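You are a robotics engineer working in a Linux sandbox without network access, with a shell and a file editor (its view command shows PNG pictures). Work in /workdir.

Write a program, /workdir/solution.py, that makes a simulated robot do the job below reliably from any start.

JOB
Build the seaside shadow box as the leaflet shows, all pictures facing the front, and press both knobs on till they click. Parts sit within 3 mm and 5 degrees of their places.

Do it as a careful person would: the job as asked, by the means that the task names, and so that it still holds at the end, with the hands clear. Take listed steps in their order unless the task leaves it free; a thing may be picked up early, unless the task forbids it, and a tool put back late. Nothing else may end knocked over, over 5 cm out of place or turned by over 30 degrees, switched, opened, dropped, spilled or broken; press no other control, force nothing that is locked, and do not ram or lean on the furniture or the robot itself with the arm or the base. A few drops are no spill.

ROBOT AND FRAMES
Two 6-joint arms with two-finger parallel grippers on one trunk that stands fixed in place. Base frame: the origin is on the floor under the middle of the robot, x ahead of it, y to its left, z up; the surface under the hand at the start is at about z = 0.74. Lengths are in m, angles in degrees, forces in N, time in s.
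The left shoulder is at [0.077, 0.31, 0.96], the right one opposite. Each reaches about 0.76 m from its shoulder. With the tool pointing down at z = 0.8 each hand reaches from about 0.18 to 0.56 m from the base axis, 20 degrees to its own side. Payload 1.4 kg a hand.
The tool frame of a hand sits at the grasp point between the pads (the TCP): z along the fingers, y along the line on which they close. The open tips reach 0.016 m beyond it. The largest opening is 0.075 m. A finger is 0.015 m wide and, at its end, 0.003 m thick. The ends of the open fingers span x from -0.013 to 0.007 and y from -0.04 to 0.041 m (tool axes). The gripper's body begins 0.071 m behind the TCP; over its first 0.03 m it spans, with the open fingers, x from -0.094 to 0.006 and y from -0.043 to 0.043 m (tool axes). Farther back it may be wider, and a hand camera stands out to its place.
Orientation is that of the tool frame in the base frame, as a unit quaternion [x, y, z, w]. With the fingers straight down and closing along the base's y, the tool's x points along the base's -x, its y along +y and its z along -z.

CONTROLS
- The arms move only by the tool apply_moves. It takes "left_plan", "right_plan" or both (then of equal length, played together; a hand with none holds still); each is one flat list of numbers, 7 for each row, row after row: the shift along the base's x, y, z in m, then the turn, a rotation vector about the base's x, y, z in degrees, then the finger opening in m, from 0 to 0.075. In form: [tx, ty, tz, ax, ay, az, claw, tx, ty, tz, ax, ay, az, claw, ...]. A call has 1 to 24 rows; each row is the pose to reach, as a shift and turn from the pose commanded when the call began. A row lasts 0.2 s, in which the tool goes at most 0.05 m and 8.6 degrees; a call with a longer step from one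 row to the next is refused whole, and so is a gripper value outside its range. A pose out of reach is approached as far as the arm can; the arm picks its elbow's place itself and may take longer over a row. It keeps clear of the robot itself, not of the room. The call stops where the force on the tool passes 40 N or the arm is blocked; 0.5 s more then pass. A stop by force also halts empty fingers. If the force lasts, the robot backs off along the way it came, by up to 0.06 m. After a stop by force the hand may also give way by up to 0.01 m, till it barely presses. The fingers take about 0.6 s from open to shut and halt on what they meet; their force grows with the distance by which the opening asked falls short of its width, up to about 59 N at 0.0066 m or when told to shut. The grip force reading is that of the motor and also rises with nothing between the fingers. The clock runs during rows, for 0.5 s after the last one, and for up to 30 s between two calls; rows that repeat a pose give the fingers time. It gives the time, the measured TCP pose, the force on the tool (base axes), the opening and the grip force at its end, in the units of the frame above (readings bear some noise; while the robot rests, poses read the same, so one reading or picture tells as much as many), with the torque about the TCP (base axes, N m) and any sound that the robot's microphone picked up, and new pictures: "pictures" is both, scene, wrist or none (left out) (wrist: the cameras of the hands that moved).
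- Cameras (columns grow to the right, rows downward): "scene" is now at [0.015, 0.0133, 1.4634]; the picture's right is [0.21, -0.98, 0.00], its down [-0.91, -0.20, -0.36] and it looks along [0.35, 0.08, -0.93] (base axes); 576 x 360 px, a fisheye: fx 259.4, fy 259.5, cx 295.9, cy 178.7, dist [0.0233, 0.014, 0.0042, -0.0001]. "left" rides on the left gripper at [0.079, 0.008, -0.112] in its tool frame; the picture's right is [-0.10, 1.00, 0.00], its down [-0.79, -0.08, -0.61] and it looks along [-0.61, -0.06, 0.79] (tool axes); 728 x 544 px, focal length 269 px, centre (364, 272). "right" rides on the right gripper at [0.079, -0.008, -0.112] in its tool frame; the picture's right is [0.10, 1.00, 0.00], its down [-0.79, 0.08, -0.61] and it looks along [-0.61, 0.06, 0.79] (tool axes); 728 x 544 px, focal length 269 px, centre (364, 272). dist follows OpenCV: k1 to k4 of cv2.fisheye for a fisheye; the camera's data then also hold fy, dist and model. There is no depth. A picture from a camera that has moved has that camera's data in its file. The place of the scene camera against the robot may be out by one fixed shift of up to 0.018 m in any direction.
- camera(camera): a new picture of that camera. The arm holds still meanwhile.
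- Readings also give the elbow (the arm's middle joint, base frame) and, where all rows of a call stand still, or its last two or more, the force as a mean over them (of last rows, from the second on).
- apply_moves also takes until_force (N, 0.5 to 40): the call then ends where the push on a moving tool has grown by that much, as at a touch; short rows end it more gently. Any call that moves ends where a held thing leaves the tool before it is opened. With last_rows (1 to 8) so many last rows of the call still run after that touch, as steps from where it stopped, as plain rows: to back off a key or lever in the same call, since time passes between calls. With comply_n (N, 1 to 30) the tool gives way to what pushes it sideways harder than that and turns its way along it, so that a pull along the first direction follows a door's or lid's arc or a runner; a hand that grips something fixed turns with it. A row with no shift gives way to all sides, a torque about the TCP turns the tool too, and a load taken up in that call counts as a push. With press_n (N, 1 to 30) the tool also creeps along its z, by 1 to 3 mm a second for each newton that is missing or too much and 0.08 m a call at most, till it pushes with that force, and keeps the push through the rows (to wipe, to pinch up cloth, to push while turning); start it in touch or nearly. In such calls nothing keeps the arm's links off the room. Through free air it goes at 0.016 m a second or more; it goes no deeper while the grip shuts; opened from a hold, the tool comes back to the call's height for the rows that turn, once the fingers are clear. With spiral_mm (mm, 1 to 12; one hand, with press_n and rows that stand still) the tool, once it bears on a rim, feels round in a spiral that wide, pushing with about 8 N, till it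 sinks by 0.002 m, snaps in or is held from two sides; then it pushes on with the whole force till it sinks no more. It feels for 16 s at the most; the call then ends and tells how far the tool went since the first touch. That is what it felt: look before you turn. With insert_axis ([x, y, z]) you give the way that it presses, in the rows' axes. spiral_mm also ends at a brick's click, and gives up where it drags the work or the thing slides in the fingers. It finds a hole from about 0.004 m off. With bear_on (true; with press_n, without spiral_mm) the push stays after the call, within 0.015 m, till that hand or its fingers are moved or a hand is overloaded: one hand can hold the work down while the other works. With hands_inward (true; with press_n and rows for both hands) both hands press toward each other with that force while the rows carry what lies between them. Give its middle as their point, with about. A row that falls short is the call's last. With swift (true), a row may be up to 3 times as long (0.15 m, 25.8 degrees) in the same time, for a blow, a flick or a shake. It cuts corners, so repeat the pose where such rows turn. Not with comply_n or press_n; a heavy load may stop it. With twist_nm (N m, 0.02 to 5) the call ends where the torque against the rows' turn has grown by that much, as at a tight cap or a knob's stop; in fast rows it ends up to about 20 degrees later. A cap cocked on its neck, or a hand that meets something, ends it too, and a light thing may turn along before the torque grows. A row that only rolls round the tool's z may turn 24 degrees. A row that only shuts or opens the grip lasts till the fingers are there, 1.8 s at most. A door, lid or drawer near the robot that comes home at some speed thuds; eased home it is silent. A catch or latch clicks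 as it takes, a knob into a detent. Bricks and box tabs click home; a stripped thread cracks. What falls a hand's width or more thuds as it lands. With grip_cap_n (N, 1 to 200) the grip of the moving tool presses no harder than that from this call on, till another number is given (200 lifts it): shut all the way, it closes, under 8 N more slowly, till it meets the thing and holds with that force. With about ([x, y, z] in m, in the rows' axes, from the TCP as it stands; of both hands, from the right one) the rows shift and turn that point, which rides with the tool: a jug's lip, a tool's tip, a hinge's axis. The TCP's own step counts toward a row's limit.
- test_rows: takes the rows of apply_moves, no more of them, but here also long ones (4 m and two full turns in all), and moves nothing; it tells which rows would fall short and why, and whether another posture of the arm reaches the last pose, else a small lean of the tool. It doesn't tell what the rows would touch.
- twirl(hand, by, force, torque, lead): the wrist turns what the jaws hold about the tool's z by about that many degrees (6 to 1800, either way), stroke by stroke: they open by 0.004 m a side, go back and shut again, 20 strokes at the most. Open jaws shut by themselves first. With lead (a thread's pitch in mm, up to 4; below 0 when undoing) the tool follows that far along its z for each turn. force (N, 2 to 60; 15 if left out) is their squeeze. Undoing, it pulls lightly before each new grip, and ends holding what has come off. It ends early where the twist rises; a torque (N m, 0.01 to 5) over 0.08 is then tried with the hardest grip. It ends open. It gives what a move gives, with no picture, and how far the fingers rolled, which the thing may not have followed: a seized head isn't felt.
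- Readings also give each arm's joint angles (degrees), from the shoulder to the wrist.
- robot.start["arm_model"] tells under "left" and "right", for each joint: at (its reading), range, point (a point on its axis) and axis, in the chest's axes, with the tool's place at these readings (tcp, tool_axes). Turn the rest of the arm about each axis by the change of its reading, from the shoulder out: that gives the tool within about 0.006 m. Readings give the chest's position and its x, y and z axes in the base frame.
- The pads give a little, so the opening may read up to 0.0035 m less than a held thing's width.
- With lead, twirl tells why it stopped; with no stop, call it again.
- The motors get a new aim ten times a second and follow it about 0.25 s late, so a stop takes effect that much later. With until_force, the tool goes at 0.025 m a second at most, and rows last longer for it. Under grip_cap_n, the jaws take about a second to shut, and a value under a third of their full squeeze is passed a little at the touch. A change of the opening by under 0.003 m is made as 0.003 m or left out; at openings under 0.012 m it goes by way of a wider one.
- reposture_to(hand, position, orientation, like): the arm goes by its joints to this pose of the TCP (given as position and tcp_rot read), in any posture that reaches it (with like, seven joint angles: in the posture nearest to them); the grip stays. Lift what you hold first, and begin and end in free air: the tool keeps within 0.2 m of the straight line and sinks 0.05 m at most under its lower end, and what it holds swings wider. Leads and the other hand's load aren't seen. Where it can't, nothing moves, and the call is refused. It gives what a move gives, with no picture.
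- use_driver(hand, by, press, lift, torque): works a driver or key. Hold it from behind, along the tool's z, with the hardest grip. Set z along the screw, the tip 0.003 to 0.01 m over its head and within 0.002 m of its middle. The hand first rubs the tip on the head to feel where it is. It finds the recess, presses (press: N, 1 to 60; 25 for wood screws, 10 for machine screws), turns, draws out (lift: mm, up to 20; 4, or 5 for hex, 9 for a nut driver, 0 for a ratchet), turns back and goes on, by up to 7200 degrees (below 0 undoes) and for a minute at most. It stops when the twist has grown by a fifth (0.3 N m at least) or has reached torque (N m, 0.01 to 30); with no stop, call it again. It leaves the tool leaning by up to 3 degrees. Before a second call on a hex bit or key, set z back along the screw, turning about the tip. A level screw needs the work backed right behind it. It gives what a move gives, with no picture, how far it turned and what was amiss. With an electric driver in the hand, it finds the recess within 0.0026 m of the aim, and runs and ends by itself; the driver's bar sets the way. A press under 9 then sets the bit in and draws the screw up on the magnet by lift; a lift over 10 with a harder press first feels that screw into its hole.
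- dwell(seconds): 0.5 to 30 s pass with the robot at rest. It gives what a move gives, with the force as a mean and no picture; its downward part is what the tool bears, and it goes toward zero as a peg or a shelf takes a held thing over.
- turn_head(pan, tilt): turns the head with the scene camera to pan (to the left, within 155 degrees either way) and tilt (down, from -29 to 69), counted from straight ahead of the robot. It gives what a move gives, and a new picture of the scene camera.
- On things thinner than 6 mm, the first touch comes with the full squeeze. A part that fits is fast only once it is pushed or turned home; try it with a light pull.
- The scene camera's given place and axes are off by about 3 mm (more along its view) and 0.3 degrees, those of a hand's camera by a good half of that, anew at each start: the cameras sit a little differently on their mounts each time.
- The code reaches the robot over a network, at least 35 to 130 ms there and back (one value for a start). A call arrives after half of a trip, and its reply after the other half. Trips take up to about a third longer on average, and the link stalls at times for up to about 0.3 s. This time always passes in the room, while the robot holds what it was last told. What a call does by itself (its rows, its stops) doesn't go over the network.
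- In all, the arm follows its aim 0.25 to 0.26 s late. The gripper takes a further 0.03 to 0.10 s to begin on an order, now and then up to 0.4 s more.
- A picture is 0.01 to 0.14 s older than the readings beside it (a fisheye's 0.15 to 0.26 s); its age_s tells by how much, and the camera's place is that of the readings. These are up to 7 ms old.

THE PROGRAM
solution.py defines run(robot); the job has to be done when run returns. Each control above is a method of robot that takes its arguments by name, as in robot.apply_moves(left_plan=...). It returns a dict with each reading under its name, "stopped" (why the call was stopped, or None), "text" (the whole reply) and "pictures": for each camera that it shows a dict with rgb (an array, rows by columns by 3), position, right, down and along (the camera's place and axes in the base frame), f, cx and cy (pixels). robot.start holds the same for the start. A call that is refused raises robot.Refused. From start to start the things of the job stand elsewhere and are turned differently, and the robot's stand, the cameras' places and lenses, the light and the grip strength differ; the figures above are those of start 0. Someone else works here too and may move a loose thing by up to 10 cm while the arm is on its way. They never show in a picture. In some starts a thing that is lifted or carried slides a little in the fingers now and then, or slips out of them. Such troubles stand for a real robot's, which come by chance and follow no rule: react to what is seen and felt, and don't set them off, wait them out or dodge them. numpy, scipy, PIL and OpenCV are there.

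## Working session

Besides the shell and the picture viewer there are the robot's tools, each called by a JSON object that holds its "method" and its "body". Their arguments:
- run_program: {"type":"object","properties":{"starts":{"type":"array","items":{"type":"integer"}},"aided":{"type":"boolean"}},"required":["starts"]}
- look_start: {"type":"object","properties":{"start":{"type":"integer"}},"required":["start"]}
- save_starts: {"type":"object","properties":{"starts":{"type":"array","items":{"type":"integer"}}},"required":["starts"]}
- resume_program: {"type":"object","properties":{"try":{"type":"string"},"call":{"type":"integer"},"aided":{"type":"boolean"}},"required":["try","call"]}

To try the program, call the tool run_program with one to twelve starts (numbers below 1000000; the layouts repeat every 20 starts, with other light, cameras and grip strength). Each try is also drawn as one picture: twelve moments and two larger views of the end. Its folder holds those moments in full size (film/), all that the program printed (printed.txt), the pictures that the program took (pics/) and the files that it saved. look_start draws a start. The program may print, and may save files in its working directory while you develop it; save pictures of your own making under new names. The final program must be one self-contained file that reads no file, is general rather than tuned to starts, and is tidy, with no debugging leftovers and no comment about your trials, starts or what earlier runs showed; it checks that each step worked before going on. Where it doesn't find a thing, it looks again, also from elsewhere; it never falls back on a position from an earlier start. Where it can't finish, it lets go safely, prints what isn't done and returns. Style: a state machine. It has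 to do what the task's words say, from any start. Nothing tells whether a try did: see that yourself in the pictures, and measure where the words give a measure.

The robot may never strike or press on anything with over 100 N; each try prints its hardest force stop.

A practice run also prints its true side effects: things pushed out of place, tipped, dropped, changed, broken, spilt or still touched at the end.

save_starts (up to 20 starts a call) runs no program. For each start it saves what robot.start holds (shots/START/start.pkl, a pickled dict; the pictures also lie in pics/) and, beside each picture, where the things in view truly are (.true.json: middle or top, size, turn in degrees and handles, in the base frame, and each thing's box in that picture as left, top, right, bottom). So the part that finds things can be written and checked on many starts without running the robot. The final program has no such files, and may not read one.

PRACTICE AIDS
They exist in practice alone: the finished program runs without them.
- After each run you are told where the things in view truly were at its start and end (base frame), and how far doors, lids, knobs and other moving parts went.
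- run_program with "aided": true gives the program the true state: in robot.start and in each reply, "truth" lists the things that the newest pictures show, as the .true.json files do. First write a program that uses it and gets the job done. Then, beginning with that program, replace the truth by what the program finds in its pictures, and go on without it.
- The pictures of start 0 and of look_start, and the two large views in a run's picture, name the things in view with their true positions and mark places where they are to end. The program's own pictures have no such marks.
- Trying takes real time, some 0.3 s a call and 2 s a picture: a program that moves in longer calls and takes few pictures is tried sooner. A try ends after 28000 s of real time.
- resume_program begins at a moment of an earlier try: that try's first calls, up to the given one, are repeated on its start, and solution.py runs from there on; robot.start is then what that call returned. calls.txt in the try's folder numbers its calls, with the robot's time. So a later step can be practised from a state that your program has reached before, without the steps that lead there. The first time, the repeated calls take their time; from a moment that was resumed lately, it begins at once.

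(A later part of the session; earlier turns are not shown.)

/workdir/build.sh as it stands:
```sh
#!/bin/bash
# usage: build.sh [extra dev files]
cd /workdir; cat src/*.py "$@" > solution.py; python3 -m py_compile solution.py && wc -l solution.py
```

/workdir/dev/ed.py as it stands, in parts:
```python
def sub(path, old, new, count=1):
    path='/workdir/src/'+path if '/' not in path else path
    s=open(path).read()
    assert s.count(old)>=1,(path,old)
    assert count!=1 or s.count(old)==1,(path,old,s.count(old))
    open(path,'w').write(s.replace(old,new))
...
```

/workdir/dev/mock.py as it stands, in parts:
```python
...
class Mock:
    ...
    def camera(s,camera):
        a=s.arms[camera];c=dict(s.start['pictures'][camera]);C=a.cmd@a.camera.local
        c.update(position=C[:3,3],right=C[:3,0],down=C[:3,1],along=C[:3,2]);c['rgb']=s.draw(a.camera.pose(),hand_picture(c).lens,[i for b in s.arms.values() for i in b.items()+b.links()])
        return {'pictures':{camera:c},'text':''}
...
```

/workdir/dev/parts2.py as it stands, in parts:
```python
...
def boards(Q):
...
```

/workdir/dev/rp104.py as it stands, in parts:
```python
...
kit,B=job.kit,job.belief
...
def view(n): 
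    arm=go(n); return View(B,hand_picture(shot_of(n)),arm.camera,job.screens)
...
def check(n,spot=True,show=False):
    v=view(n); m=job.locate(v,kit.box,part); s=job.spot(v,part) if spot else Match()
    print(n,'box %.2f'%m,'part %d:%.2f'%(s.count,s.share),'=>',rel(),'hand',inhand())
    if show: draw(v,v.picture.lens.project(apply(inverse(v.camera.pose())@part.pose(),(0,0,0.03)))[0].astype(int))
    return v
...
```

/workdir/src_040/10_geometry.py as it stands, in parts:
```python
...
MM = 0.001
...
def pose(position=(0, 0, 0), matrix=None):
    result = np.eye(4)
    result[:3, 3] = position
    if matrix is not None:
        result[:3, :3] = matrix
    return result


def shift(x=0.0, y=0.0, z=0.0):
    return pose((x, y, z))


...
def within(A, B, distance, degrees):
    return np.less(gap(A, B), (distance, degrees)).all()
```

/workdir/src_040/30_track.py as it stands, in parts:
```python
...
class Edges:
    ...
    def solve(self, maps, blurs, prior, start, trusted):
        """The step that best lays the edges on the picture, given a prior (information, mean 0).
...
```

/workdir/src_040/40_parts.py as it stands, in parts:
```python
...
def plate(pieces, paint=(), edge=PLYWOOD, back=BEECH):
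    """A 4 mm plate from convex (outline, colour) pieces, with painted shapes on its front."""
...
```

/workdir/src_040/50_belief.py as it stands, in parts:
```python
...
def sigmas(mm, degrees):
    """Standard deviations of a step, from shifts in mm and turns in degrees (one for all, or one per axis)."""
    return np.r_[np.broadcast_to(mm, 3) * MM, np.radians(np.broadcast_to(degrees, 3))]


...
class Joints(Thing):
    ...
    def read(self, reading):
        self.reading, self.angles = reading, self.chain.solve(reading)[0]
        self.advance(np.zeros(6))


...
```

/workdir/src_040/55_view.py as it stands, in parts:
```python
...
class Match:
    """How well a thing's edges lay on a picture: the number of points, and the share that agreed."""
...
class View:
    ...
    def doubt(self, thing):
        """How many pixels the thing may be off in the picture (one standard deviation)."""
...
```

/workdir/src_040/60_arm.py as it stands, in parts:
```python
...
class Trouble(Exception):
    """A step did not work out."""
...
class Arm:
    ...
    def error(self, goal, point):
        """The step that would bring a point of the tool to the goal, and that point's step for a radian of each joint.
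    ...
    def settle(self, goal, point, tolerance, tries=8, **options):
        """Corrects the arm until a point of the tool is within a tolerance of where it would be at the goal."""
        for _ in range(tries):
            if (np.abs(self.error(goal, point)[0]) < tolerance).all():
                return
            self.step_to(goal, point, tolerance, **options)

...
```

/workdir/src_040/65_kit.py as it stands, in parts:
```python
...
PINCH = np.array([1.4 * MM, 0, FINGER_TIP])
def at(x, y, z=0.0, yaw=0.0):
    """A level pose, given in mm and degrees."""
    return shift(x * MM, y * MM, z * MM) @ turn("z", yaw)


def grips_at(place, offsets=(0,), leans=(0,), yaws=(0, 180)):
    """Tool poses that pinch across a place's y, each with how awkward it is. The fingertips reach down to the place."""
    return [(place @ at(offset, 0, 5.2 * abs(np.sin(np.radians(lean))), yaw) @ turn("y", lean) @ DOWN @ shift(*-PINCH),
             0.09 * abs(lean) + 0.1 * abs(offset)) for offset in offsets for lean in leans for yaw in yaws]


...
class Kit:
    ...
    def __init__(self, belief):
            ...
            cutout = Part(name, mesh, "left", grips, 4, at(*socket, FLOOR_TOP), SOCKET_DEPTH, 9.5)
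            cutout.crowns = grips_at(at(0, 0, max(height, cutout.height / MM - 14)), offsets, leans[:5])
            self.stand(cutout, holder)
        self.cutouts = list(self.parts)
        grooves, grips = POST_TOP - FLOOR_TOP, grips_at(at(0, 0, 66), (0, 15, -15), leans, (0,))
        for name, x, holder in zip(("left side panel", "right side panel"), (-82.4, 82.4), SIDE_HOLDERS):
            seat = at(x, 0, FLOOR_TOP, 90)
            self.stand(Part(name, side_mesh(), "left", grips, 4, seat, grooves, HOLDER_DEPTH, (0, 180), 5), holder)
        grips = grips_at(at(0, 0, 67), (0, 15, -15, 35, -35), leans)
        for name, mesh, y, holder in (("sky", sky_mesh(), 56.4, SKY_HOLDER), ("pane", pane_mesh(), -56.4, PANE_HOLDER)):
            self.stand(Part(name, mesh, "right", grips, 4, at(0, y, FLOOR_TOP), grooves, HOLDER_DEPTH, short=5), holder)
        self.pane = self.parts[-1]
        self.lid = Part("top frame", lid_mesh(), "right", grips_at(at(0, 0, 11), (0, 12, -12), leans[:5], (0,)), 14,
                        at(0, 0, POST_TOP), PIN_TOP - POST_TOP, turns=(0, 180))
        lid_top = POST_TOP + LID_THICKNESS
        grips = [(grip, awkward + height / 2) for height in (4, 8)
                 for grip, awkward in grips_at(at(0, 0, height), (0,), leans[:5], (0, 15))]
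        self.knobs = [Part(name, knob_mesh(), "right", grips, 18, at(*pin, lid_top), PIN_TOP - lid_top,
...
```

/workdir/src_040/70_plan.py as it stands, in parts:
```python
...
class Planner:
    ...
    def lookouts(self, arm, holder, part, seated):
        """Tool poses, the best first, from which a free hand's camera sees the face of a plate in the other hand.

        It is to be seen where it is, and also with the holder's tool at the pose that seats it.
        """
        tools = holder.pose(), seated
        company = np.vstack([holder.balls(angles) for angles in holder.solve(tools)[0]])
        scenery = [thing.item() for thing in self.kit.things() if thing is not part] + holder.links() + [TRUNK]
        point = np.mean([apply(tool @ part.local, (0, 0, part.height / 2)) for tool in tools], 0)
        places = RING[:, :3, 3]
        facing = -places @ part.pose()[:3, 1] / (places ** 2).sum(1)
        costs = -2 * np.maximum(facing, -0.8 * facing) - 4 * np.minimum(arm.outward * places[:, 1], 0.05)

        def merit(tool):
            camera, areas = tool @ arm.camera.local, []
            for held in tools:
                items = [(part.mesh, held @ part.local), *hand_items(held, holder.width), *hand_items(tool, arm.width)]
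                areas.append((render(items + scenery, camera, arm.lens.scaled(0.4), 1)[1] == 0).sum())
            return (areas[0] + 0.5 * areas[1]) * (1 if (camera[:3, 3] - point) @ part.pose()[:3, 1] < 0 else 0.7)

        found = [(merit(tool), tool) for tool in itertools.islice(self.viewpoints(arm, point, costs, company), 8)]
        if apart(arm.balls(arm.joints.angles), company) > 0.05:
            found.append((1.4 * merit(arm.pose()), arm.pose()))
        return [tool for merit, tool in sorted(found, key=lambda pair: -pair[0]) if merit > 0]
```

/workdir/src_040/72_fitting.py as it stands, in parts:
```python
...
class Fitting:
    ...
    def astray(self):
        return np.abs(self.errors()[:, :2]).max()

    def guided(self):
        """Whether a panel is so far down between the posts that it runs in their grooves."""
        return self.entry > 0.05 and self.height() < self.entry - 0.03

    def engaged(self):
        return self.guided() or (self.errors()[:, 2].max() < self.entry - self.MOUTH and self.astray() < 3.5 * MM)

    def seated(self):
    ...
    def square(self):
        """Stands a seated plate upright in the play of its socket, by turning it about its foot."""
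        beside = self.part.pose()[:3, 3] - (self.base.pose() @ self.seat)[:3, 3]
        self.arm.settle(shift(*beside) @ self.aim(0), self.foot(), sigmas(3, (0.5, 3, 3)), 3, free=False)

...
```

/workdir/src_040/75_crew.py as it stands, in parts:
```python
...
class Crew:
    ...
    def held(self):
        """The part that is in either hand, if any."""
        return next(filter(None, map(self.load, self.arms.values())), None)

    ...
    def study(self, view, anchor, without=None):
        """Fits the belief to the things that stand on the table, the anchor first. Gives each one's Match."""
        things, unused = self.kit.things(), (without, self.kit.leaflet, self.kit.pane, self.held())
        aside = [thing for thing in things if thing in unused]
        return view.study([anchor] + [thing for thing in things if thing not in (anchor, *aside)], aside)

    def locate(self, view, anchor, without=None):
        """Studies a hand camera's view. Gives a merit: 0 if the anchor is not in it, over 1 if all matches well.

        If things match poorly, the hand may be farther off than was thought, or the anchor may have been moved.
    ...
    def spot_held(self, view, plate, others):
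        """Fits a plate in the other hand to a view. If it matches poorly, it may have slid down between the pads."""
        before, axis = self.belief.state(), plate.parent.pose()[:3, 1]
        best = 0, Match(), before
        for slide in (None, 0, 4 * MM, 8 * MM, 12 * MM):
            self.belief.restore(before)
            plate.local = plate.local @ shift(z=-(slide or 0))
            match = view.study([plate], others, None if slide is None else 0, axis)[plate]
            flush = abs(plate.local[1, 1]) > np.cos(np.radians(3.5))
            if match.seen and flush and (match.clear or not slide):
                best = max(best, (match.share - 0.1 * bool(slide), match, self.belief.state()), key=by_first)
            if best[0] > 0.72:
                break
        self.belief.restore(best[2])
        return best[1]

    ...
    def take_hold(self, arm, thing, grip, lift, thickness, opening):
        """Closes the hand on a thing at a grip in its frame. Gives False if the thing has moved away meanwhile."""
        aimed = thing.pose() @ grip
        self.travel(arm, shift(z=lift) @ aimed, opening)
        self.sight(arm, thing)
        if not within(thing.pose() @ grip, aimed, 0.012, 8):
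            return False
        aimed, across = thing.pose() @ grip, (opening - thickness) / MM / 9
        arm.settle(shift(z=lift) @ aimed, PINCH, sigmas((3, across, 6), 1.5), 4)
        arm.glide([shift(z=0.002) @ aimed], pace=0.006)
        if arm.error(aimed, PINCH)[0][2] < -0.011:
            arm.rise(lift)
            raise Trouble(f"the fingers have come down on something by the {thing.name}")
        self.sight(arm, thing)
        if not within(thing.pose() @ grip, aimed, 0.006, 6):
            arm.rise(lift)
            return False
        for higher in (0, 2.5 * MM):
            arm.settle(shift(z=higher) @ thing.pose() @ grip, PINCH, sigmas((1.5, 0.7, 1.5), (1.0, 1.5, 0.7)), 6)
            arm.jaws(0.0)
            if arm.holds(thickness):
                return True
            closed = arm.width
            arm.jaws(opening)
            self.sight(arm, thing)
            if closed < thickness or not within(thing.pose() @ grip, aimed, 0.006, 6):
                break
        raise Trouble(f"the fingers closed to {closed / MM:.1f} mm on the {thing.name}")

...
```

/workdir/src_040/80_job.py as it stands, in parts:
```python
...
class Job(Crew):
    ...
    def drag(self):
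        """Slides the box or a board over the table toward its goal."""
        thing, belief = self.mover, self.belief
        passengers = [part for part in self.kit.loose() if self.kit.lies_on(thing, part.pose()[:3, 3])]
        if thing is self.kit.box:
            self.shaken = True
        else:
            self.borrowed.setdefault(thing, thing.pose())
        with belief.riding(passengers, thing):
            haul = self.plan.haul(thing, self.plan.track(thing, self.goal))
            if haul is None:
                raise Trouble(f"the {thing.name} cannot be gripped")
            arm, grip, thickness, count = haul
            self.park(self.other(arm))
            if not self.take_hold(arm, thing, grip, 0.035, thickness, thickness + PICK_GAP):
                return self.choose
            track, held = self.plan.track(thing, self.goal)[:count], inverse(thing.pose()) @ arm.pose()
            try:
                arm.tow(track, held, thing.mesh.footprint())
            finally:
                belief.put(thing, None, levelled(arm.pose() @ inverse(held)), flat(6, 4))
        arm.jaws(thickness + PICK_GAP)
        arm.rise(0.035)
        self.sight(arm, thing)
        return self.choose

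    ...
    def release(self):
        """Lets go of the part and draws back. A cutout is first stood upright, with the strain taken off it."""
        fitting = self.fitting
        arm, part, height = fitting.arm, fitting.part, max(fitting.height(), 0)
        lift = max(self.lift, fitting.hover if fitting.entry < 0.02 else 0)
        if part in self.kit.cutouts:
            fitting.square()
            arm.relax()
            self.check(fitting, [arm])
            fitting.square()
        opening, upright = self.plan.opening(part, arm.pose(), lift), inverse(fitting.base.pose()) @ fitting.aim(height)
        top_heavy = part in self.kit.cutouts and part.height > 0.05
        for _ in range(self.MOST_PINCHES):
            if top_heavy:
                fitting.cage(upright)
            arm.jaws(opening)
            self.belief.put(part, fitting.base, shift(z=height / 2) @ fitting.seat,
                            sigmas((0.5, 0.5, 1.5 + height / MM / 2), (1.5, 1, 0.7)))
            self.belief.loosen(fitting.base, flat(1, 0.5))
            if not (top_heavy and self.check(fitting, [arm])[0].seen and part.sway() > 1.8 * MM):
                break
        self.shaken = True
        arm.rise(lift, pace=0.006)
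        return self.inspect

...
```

```bash
cd /workdir && cat dev/ed.py && python3 - <<'E'
exec(open('/workdir/dev/ed.py').read())
# stripes
sub('65_kit.py','''        grips = grips_at(at(0, 0, 67), (0, 15, -15, 35, -35), leans)
''','''        self.striped = self.parts[-2:]
        grips = grips_at(at(0, 0, 67), (0, 15, -15, 35, -35), leans)
''')
sub('75_crew.py','''        """Fits the belief to the things that stand on the table, the anchor first. Gives each one's Match."""
        things, unused = self.kit.things(), (without, self.kit.leaflet, self.kit.pane, self.held())
''','''        """Fits the belief to the things that stand on the table, the anchor first. Gives each one's Match.

        While their board's place is in doubt the striped panels are left out, as they also fit one stripe off.
        """
        things, unused = self.kit.things(), [without, self.kit.leaflet, self.kit.pane, self.held()]
        if anchor is self.kit.boards["left"] and view.doubt(anchor) > 3.5:
            unused += self.kit.striped
''')
# slides need evidence
sub('75_crew.py','''        """Fits a plate in the other hand to a view. If it matches poorly, it may have slid down between the pads."""
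''','''        """Fits a plate in the other hand to a view. If it matches poorly, it may have slid down between the pads.

        A view in which little of the plate shows is not used, as stray edges would fit it as well.
        """
''')
sub('75_crew.py','''            flush = abs(plate.local[1, 1]) > np.cos(np.radians(3.5))
''','''            if match.count < (60 if slide else 35):
                break
            flush = abs(plate.local[1, 1]) > np.cos(np.radians(3.5))
''')
# watcher post
sub('70_plan.py','''            return (areas[0] + 0.5 * areas[1]) * (1 if (camera[:3, 3] - point) @ part.pose()[:3, 1] < 0 else 0.7)
''','''            return np.sqrt(areas).sum() * (1 if (camera[:3, 3] - point) @ part.pose()[:3, 1] < 0 else 0.85)
''')
sub('70_plan.py','found.append((1.4 * merit(arm.pose()), arm.pose()))','found.append((1.18 * merit(arm.pose()), arm.pose()))')
# in the slot, not beside it
sub('72_fitting.py','''        return self.guided() or (self.errors()[:, 2].max() < self.entry - self.MOUTH and self.astray() < 3.5 * MM)
''','''        """Whether the part is well down in its slot or on its pins, and not beside them."""
        errors = self.errors()
        beside = self.astray() > 3.5 * MM or (self.part.upright and abs(errors[:, 1].mean()) > 2 * MM)
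        return self.guided() or (errors[:, 2].max() < self.entry - self.MOUTH and not beside)
''')
sub('80_job.py','''            self.check(fitting, [arm])
            fitting.square()
''','''            self.check(fitting, [arm])
            if not fitting.engaged():
                raise Trouble(f"the {part.name} is not in its slot")
            fitting.square()
''')
# take_hold
sub('75_crew.py','''Gives False if the thing has moved away meanwhile."""''','''Gives False if that has to be planned anew."""''')
sub('75_crew.py','''        if not within(thing.pose() @ grip, aimed, 0.012, 8):
            return False
        aimed, across = thing.pose() @ grip, (opening - thickness) / MM / 9
        arm.settle(shift(z=lift) @ aimed, PINCH, sigmas((3, across, 6), 1.5), 4)
''','''        above, play = shift(z=lift) @ thing.pose() @ grip, opening - thickness
        if not within(thing.pose() @ grip, aimed, 0.012, 8) or arm.solve(above)[1] < 2:
            return False
        aimed = thing.pose() @ grip
        arm.settle(above, PINCH, sigmas((3, play / MM / 9, 6), 1.5), 4)
        if abs(arm.error(above, PINCH)[0][1]) > play / 4:
            return False
''')
sub('80_job.py','''            self.shaken = True
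        else:
            self.borrowed''','''            self.shaken, self.stand = True, np.eye(4)
        else:
            self.borrowed''')
E
diff -r src_040 src; awk 'length>120' src/*.py; python3 dev/rp104.py
```

```text
def sub(path, old, new, count=1):
    path='/workdir/src/'+path if '/' not in path else path
    s=open(path).read()
    assert s.count(old)>=1,(path,old)
    assert count!=1 or s.count(old)==1,(path,old,s.count(old))
    open(path,'w').write(s.replace(old,new))
def between(path, a, b, new):
    path='/workdir/src/'+path if '/' not in path else path
    s=open(path).read();assert s.count(a)==1,(a,s.count(a));i=s.index(a);j=s.index(b,i) if b else len(s)
    open(path,'w').write(s[:i]+new+s[j:])
diff -r src_040/65_kit.py src/65_kit.py
69a70
>         self.striped = self.parts[-2:]
diff -r src_040/70_plan.py src/70_plan.py
340c340
<             return (areas[0] + 0.5 * areas[1]) * (1 if (camera[:3, 3] - point) @ part.pose()[:3, 1] < 0 else 0.7)
---
>             return np.sqrt(areas).sum() * (1 if (camera[:3, 3] - point) @ part.pose()[:3, 1] < 0 else 0.85)
344c344
<             found.append((1.4 * merit(arm.pose()), arm.pose()))
---
>             found.append((1.18 * merit(arm.pose()), arm.pose()))
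diff -r src_040/72_fitting.py src/72_fitting.py
36c36,39
<         return self.guided() or (self.errors()[:, 2].max() < self.entry - self.MOUTH and self.astray() < 3.5 * MM)
---
>         """Whether the part is well down in its slot or on its pins, and not beside them."""
>         errors = self.errors()
>         beside = self.astray() > 3.5 * MM or (self.part.upright and abs(errors[:, 1].mean()) > 2 * MM)
>         return self.guided() or (errors[:, 2].max() < self.entry - self.MOUTH and not beside)
diff -r src_040/75_crew.py src/75_crew.py
53,54c53,59
<         """Fits the belief to the things that stand on the table, the anchor first. Gives each one's Match."""
<         things, unused = self.kit.things(), (without, self.kit.leaflet, self.kit.pane, self.held())
---
>         """Fits the belief to the things that stand on the table, the anchor first. Gives each one's Match.
> 
>         While their board's place is in doubt the striped panels are left out, as they also fit one stripe off.
>         """
>         things, unused = self.kit.things(), [without, self.kit.leaflet, self.kit.pane, self.held()]
>         if anchor is self.kit.boards["left"] and view.doubt(anchor) > 3.5:
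>             unused += self.kit.striped
114c119,122
<         """Fits a plate in the other hand to a view. If it matches poorly, it may have slid down between the pads."""
---
>         """Fits a plate in the other hand to a view. If it matches poorly, it may have slid down between the pads.
> 
>         A view in which little of the plate shows is not used, as stray edges would fit it as well.
>         """
120a129,130
>             if match.count < (60 if slide else 35):
>                 break
226c236
<         """Closes the hand on a thing at a grip in its frame. Gives False if the thing has moved away meanwhile."""
---
>         """Closes the hand on a thing at a grip in its frame. Gives False if that has to be planned anew."""
230c240,245
<         if not within(thing.pose() @ grip, aimed, 0.012, 8):
---
>         above, play = shift(z=lift) @ thing.pose() @ grip, opening - thickness
>         if not within(thing.pose() @ grip, aimed, 0.012, 8) or arm.solve(above)[1] < 2:
>             return False
>         aimed = thing.pose() @ grip
>         arm.settle(above, PINCH, sigmas((3, play / MM / 9, 6), 1.5), 4)
>         if abs(arm.error(above, PINCH)[0][1]) > play / 4:
232,233d246
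<         aimed, across = thing.pose() @ grip, (opening - thickness) / MM / 9
<         arm.settle(shift(z=lift) @ aimed, PINCH, sigmas((3, across, 6), 1.5), 4)
diff -r src_040/80_job.py src/80_job.py
133c133
<             self.shaken = True
---
>             self.shaken, self.stand = True, np.eye(4)
301a302,303
>             if not fitting.engaged():
>                 raise Trouble(f"the {part.name} is not in its slot")
1.6643387101091764
1.6598196614165817
1.9117714213239467
1.8642794264017477
283_left box 1.69 part 0:0.00 => (-0.8 2.1 121.7)(0.5 0.5 -0.1) hand (0.0 0.0 0.0)(0.0 0.0 0.0)
285_right box 1.83 part 126:0.63 => (0.4 2.1 123.3)(0.5 -0.8 -0.1) hand (1.2 0.0 1.7)(0.0 -1.3 -0.0)
  before (-0.5 -0.2 15.0)(-0.2 0.3 -0.2)
288_right box 1.87 part 0:0.00 => (-0.5 -0.2 15.0)(-0.2 0.3 -0.2) hand (1.2 0.0 1.6)(0.0 -1.3 -0.0)
289_left box 1.63 part 111:0.75 => (-2.9 0.3 14.0)(0.0 0.2 -0.1) hand (1.7 0.2 1.9)(0.2 -1.5 -0.0)
  before (-1.3 0.4 23.8)(0.5 -0.2 0.2)
293_right box 1.86 part 0:0.00 => (-1.2 0.3 23.9)(0.5 -0.3 0.2) hand (1.7 0.2 2.0)(0.2 -1.5 -0.0)
294_left box 1.62 part 109:0.92 => (-1.3 0.3 23.5)(0.5 -0.2 0.1) hand (1.7 0.2 1.9)(0.3 -1.5 -0.1)
  before (1.7 3.2 10.2)(-0.1 -0.6 0.1)
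300_right box 1.86 part 0:0.00 => (1.9 3.2 10.2)(-0.1 -0.6 -0.0) hand (1.7 0.2 2.0)(0.3 -1.5 -0.1)
301_left box 1.65 part 102:0.64 => (2.5 2.5 10.3)(-0.0 -0.3 -0.1) hand (1.6 0.3 2.0)(0.3 -1.4 -0.1)
  before (-0.9 -0.4 26.2)(-0.5 1.0 -0.4)
304_right box 1.87 part 0:0.00 => (-0.9 -0.4 26.2)(-0.5 1.0 -0.4) hand (1.6 0.3 2.0)(0.3 -1.4 -0.1)
305_left box 1.69 part 117:0.85 => (-1.7 0.7 25.9)(-0.3 0.9 -0.2) hand (1.6 0.4 2.0)(0.5 -1.4 -0.1)
  before (-0.7 -2.5 12.1)(-1.1 1.5 -0.1)
313_right box 1.83 part 0:0.00 => (-0.5 -2.3 12.1)(-1.1 1.5 -0.1) hand (1.6 0.4 2.0)(0.5 -1.4 -0.1)
314_left box 1.64 part 114:0.82 => (-0.1 -2.7 11.9)(-1.1 1.2 -0.1) hand (2.0 0.3 2.1)(0.4 -1.7 -0.1)
  before (-1.0 -3.3 13.0)(-0.2 0.8 -0.0)
317_left box 1.60 part 114:0.85 => (-0.7 -3.6 13.0)(-0.2 0.7 0.1) hand (2.0 0.3 2.2)(0.4 -1.7 0.0)
```

```bash
cd /workdir && ./build.sh dev/dbg.py && (OMP_NUM_THREADS=1 python3 dev/mock.py 4 > /tmp/m4.txt 2>&1 & OMP_NUM_THREADS=1 python3 dev/mock.py 6 > /tmp/m6.txt 2>&1; wait); tail -n 4 /tmp/m4.txt /tmp/m6.txt; grep -c TROUBLE /tmp/mock4/log.txt /tmp/mock6/log.txt; cat dev/sm.sh
```

```text
2906 solution.py
==> /tmp/m4.txt <==
Trouble: the big wheel is not in its slot.
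Trouble: the big wheel is not in its slot.
Not done: big wheel, left side panel, right side panel, sky, pane, top frame, front knob, back knob.
left: 8 real 133 s

==> /tmp/m6.txt <==
Trouble: the beach huts is not in its slot.
Trouble: the box is not in sight.
The shadow box is built, and both knobs have clicked.
left: 0 real 149 s
/tmp/mock4/log.txt:8
/tmp/mock6/log.txt:2
#!/bin/bash
# summary of runs: sm.sh 018
for d in runs/$1_start*; do echo "== $d"; grep -E "STATE insert|STATE drag|lowered|TROUBLE|TEXT|Traceback" $d/log.txt | awk '{ if ($3=="STATE" && $4=="insert") printf "; %s%s:", $5, ($6=="in"?"":substr($6,1,1)); else if ($3=="STATE") printf " [drag]"; else if ($3=="lowered") printf " %s", substr($NF,2); else if ($3=="TROUBLE") printf " !T@%s", $1; else if ($3=="TEXT") printf " %s", (index($0,"snap")?"snap":"txt@" $1); else printf " CRASH"}'; echo; tail -1 $d/log.txt; done
```

```bash
cd /workdir && grep -m1 -B16 -A12 TROUBLE /tmp/mock4/log.txt | cut -c1-200; echo; grep -B12 TROUBLE /tmp/mock6/log.txt | cut -c1-200; sed -n 1,200p dev/mock.py | grep -n -i -E "slot|socket|floor|contact|block" 
```

```text
 353   65     spot big wheel 197:1.00 d0.9 (-0.1 0.1 -0.1)(0.0 0.0 -0.0)  => (-3.9 -6.0 -1.9)(-1.0 1.1 0.0)
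 354   65   glide (-0.2 -0.3 -1.8)(-0.2 0.1 -0.0) w3.4 F(-0.6 -0.2 -1.1) T(0.01 0.01 0.03)
 355   65   settle 1 (3.5 5.4 -3.1)(0.8 -1.0 -0.0) -> (0.7 0.8 1.9)(0.5 -0.4 0.0)
 356   65   look#119R box  500:1.00:1.00 d0.2 (0.0 -0.0 0.0)(0.0 0.0 0.0)  
 356   65     spot big wheel 355:1.00 d0.7 (0.1 -0.0 0.0)(-0.0 -0.0 0.0)  => (-0.7 -0.7 11.7)(-0.5 0.3 -0.0)
 357   65   look#120L box  500:1.00:1.00 d1.4 (0.1 -0.0 0.0)(-0.0 -0.0 0.0)  
 357   65     spot big wheel 170:1.00 d0.5 (-0.0 0.0 -0.0)(0.0 0.0 -0.0)  => (-0.7 -0.7 11.7)(-0.5 0.3 -0.0)
 360   65   settle 3 (-1.3 0.7 0.9)(0.5 -0.3 0.0) -> (0.4 0.4 1.1)(0.4 -0.4 0.8)
 361   65    down (-2.6 -1.0 4.4)(-0.8 0.7 -0.3) F(-0.6 -0.2 -1.1) T(0.01 0.01 0.03)
 362   65    push (2, 0.6) (-7.2 -5.5 -1.6)(-1.0 1.0 0.0) F(-0.6 -0.2 -1.1) T(0.01 0.01 0.03)
 363   65    relax (-7.6 -5.9 -1.6)(-1.0 1.1 0.0) F(-0.6 -0.2 -1.1) T(0.01 0.01 0.03)
 363   65   lowered (-2, 0) h-1.6
 364   66   look#121R box  500:1.00:1.00 d1.2 (0.0 -0.0 0.0)(0.0 -0.0 0.0)  
 364   66     spot big wheel 265:1.00 d0.9 (0.1 -0.0 0.0)(-0.1 -0.1 0.0)  => (-7.5 -6.0 -1.6)(-1.0 1.1 0.0)
 365   66   look#122L box  500:0.99:1.00 d1.6 (0.0 0.0 0.0)(-0.0 -0.0 0.0)  
 365   66     spot big wheel 192:1.00 d0.9 (-0.1 0.1 -0.0)(0.1 0.1 -0.0)  => (-7.6 -5.9 -1.7)(-1.0 1.1 0.0)
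 365   66 TROUBLE the big wheel does not go in
 365   66 STATE recover big wheel 
 366   66   jaws 3.4 (0.0 0.0 0.0)(0.0 0.0 -0.0) F(-0.6 -0.2 -1.1) T(0.01 0.01 0.03)
 367   66   glide (0.0 0.0 -1.8)(-0.2 0.1 -0.0) w3.4 F(-0.6 -0.2 -1.1) T(0.01 0.01 0.03)
 368   66   jaws 74.9 (0.0 0.0 0.0)(-0.0 -0.0 -0.0) F(-0.2 -0.5 0.8) T(-0.03 0.00 -0.04)
 368   66 STATE survey big wheel 
 370   66   reach right (0.186 -0.480 0.990) (-0.5 0.6 0.8)(0.2 -0.3 -0.0) q (-55 -2 105 78 90 -4) off (-0.2 0.1 -0.2 0.1 0.5 4.7) w74.9
 372   66   reach left (0.186 0.480 0.990) (1.2 -0.6 -0.1)(-0.2 -0.0 -0.2) q (-56 -5 106 76 93 -1) off (-0.1 -0.0 0.6 1.3 -3.3 -0.1) w3.4
 373   69   seek box True (0.465 0.085 0.740) 97 
 373   69 STATE make_way big wheel 
 373   70 STATE drag big wheel box (0.465 0.085) 97 -> (0.315 0.077) -90
 375   70   reach right (0.417 -0.001 0.879) (-0.2 -0.6 1.5)(0.1 -0.0 0.1) q (42 39 76 49 101 28) off (-0.2 0.1 -0.2 0.1 0.5 4.7) w34.0
 376   73   seek box False (0.465 0.085 0.740) 97 

 442   80   jaws 3.4 (-0.0 0.0 -0.0)(0.0 -0.0 -0.0) F(0.1 0.2 0.1) T(0.01 -0.01 -0.01)
 442   80 STATE insert beach huts in hand (-1.0 -0.0 0.8)(0.0 -0.2 0.0) eyes 1
 443   80    relax (0.5 0.6 0.9)(-4.4 -0.1 0.0) F(0.1 0.2 0.1) T(0.01 -0.01 -0.01)
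 443   80   lowered (0, 0) h0.9
 444   81   look#146R box  500:1.00:1.00 d2.9 (-0.0 -0.0 -0.0)(0.0 0.0 0.0)  
 444   81     spot beach huts 166:1.00 d1.3 (-0.0 -0.0 -0.0)(-0.1 0.0 -0.0)  => (0.5 0.6 0.9)(-4.5 -0.1 0.0)
 444   81 STATE release beach huts 
 445   81    down (1.5 1.4 3.4)(0.3 -0.4 0.1) F(0.1 0.2 0.1) T(0.01 -0.01 -0.01)
 445   81   settle 1 (0.0 0.0 0.0)(4.5 0.1 -0.0) -> (-1.0 -0.8 -2.5)(-0.3 0.4 -0.1)
 446   81    relax (2.0 1.9 4.3)(0.4 -0.6 0.0) F(0.1 0.2 0.1) T(0.01 -0.01 -0.01)
 447   81   look#147R box  500:1.00:1.00 d1.5 (-0.0 0.0 -0.0)(0.0 -0.0 0.0)  
 447   81     spot beach huts 168:1.00 d0.6 (0.0 -0.0 -0.0)(-0.0 -0.0 -0.0)  => (2.0 1.9 4.3)(0.3 -0.6 0.0)
 447   81 TROUBLE the beach huts is not in its slot
--
 448   81   jaws 28.0 (-0.0 -0.0 0.0)(-0.0 -0.0 -0.0) F(0.0 0.7 0.0) T(0.04 -0.01 0.00)
 449   81   jaws 3.4 (0.0 -0.0 -0.0)(0.0 -0.0 0.0) F(0.1 0.2 0.1) T(0.01 -0.01 -0.01)
 450   81   glide (-0.9 -0.8 -2.8)(-0.2 0.4 0.0) w3.4 F(0.1 0.2 0.1) T(0.01 -0.01 -0.01)
 450   81 STATE survey beach huts 
 452   82   reach right (0.186 -0.480 0.990) (0.9 0.5 -0.7)(0.1 0.1 0.0) q (-58 -3 105 76 90 1) off (0.3 0.6 0.2 1.1 0.4 -3.2) w3.4
 453   84   seek box True (0.514 -0.170 0.740) 33 
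 453   84 STATE carry beach huts 
 455   85   reach right (0.494 -0.203 0.915) (-0.4 -1.0 1.8)(-0.2 -0.2 -0.1) q (14 51 46 82 89 -16) off (0.3 0.6 0.1 1.1 0.4 -3.2) w3.4
 456   87   seek box False (0.514 -0.170 0.740) 33 
 456   87   look#149R box LOST 500:0.02:0.56/500:0.02:0.56 d3.3 (0.0 0.0 0.0)(0.0 -0.0 -0.0)  BAD:box 500:0.02,surf 257:0.00,wave 236:0.00,pier 351:0.00,lighthouse 88:0.00,big wheel 373:0.00
 457   90   seek box False (0.514 -0.170 0.740) 33 
 457   90   look#150R box LOST 500:0.02:0.56/500:0.02:0.56 d3.3 (0.0 0.0 0.0)(0.0 0.0 -0.0)  BAD:box 500:0.02,surf 257:0.00,wave 236:0.00,pier 351:0.00,lighthouse 88:0.00,big wheel 373:0.00
 457   90 TROUBLE the box is not in sight
```

```bash
cd /workdir && ls && cat build.sh && wc -l src/*.py && ls runs | tail -20 && cat dev/sm.sh
```

```text
__pycache__
build.sh
dev
final_040.py
lib0.py
mont.py
old
pics
runs
shots
solution.py
src
src_018
src_020
src_021
src_024
src_026
src_027
src_033
src_035
src_039
src_040
start0
tab.py
tab.txt
v
#!/bin/bash
# usage: build.sh [extra dev files]
cd /workdir; cat src/*.py "$@" > solution.py; python3 -m py_compile solution.py && wc -l solution.py
     9 src/00_head.py
    93 src/10_geometry.py
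    76 src/15_chain.py
   170 src/20_render.py
   204 src/30_track.py
   270 src/40_parts.py
   137 src/50_belief.py
   215 src/55_view.py
   280 src/60_arm.py
   183 src/65_kit.py
   347 src/70_plan.py
    89 src/72_fitting.py
   293 src/75_crew.py
   408 src/80_job.py
  2774 total
039_start91
039_start92
039_start96
039_start97
039_start99
040_start100
040_start101
040_start102
040_start103
040_start104
040_start105
040_start106
040_start107
040_start108
040_start109
040_start110
040_start111
041_start104
041_start106
041_start110
#!/bin/bash
# summary of runs: sm.sh 018
for d in runs/$1_start*; do echo "== $d"; grep -E "STATE insert|STATE drag|lowered|TROUBLE|TEXT|Traceback" $d/log.txt | awk '{ if ($3=="STATE" && $4=="insert") printf "; %s%s:", $5, ($6=="in"?"":substr($6,1,1)); else if ($3=="STATE") printf " [drag]"; else if ($3=="lowered") printf " %s", substr($NF,2); else if ($3=="TROUBLE") printf " !T@%s", $1; else if ($3=="TEXT") printf " %s", (index($0,"snap")?"snap":"txt@" $1); else printf " CRASH"}'; echo; tail -1 $d/log.txt; done
```

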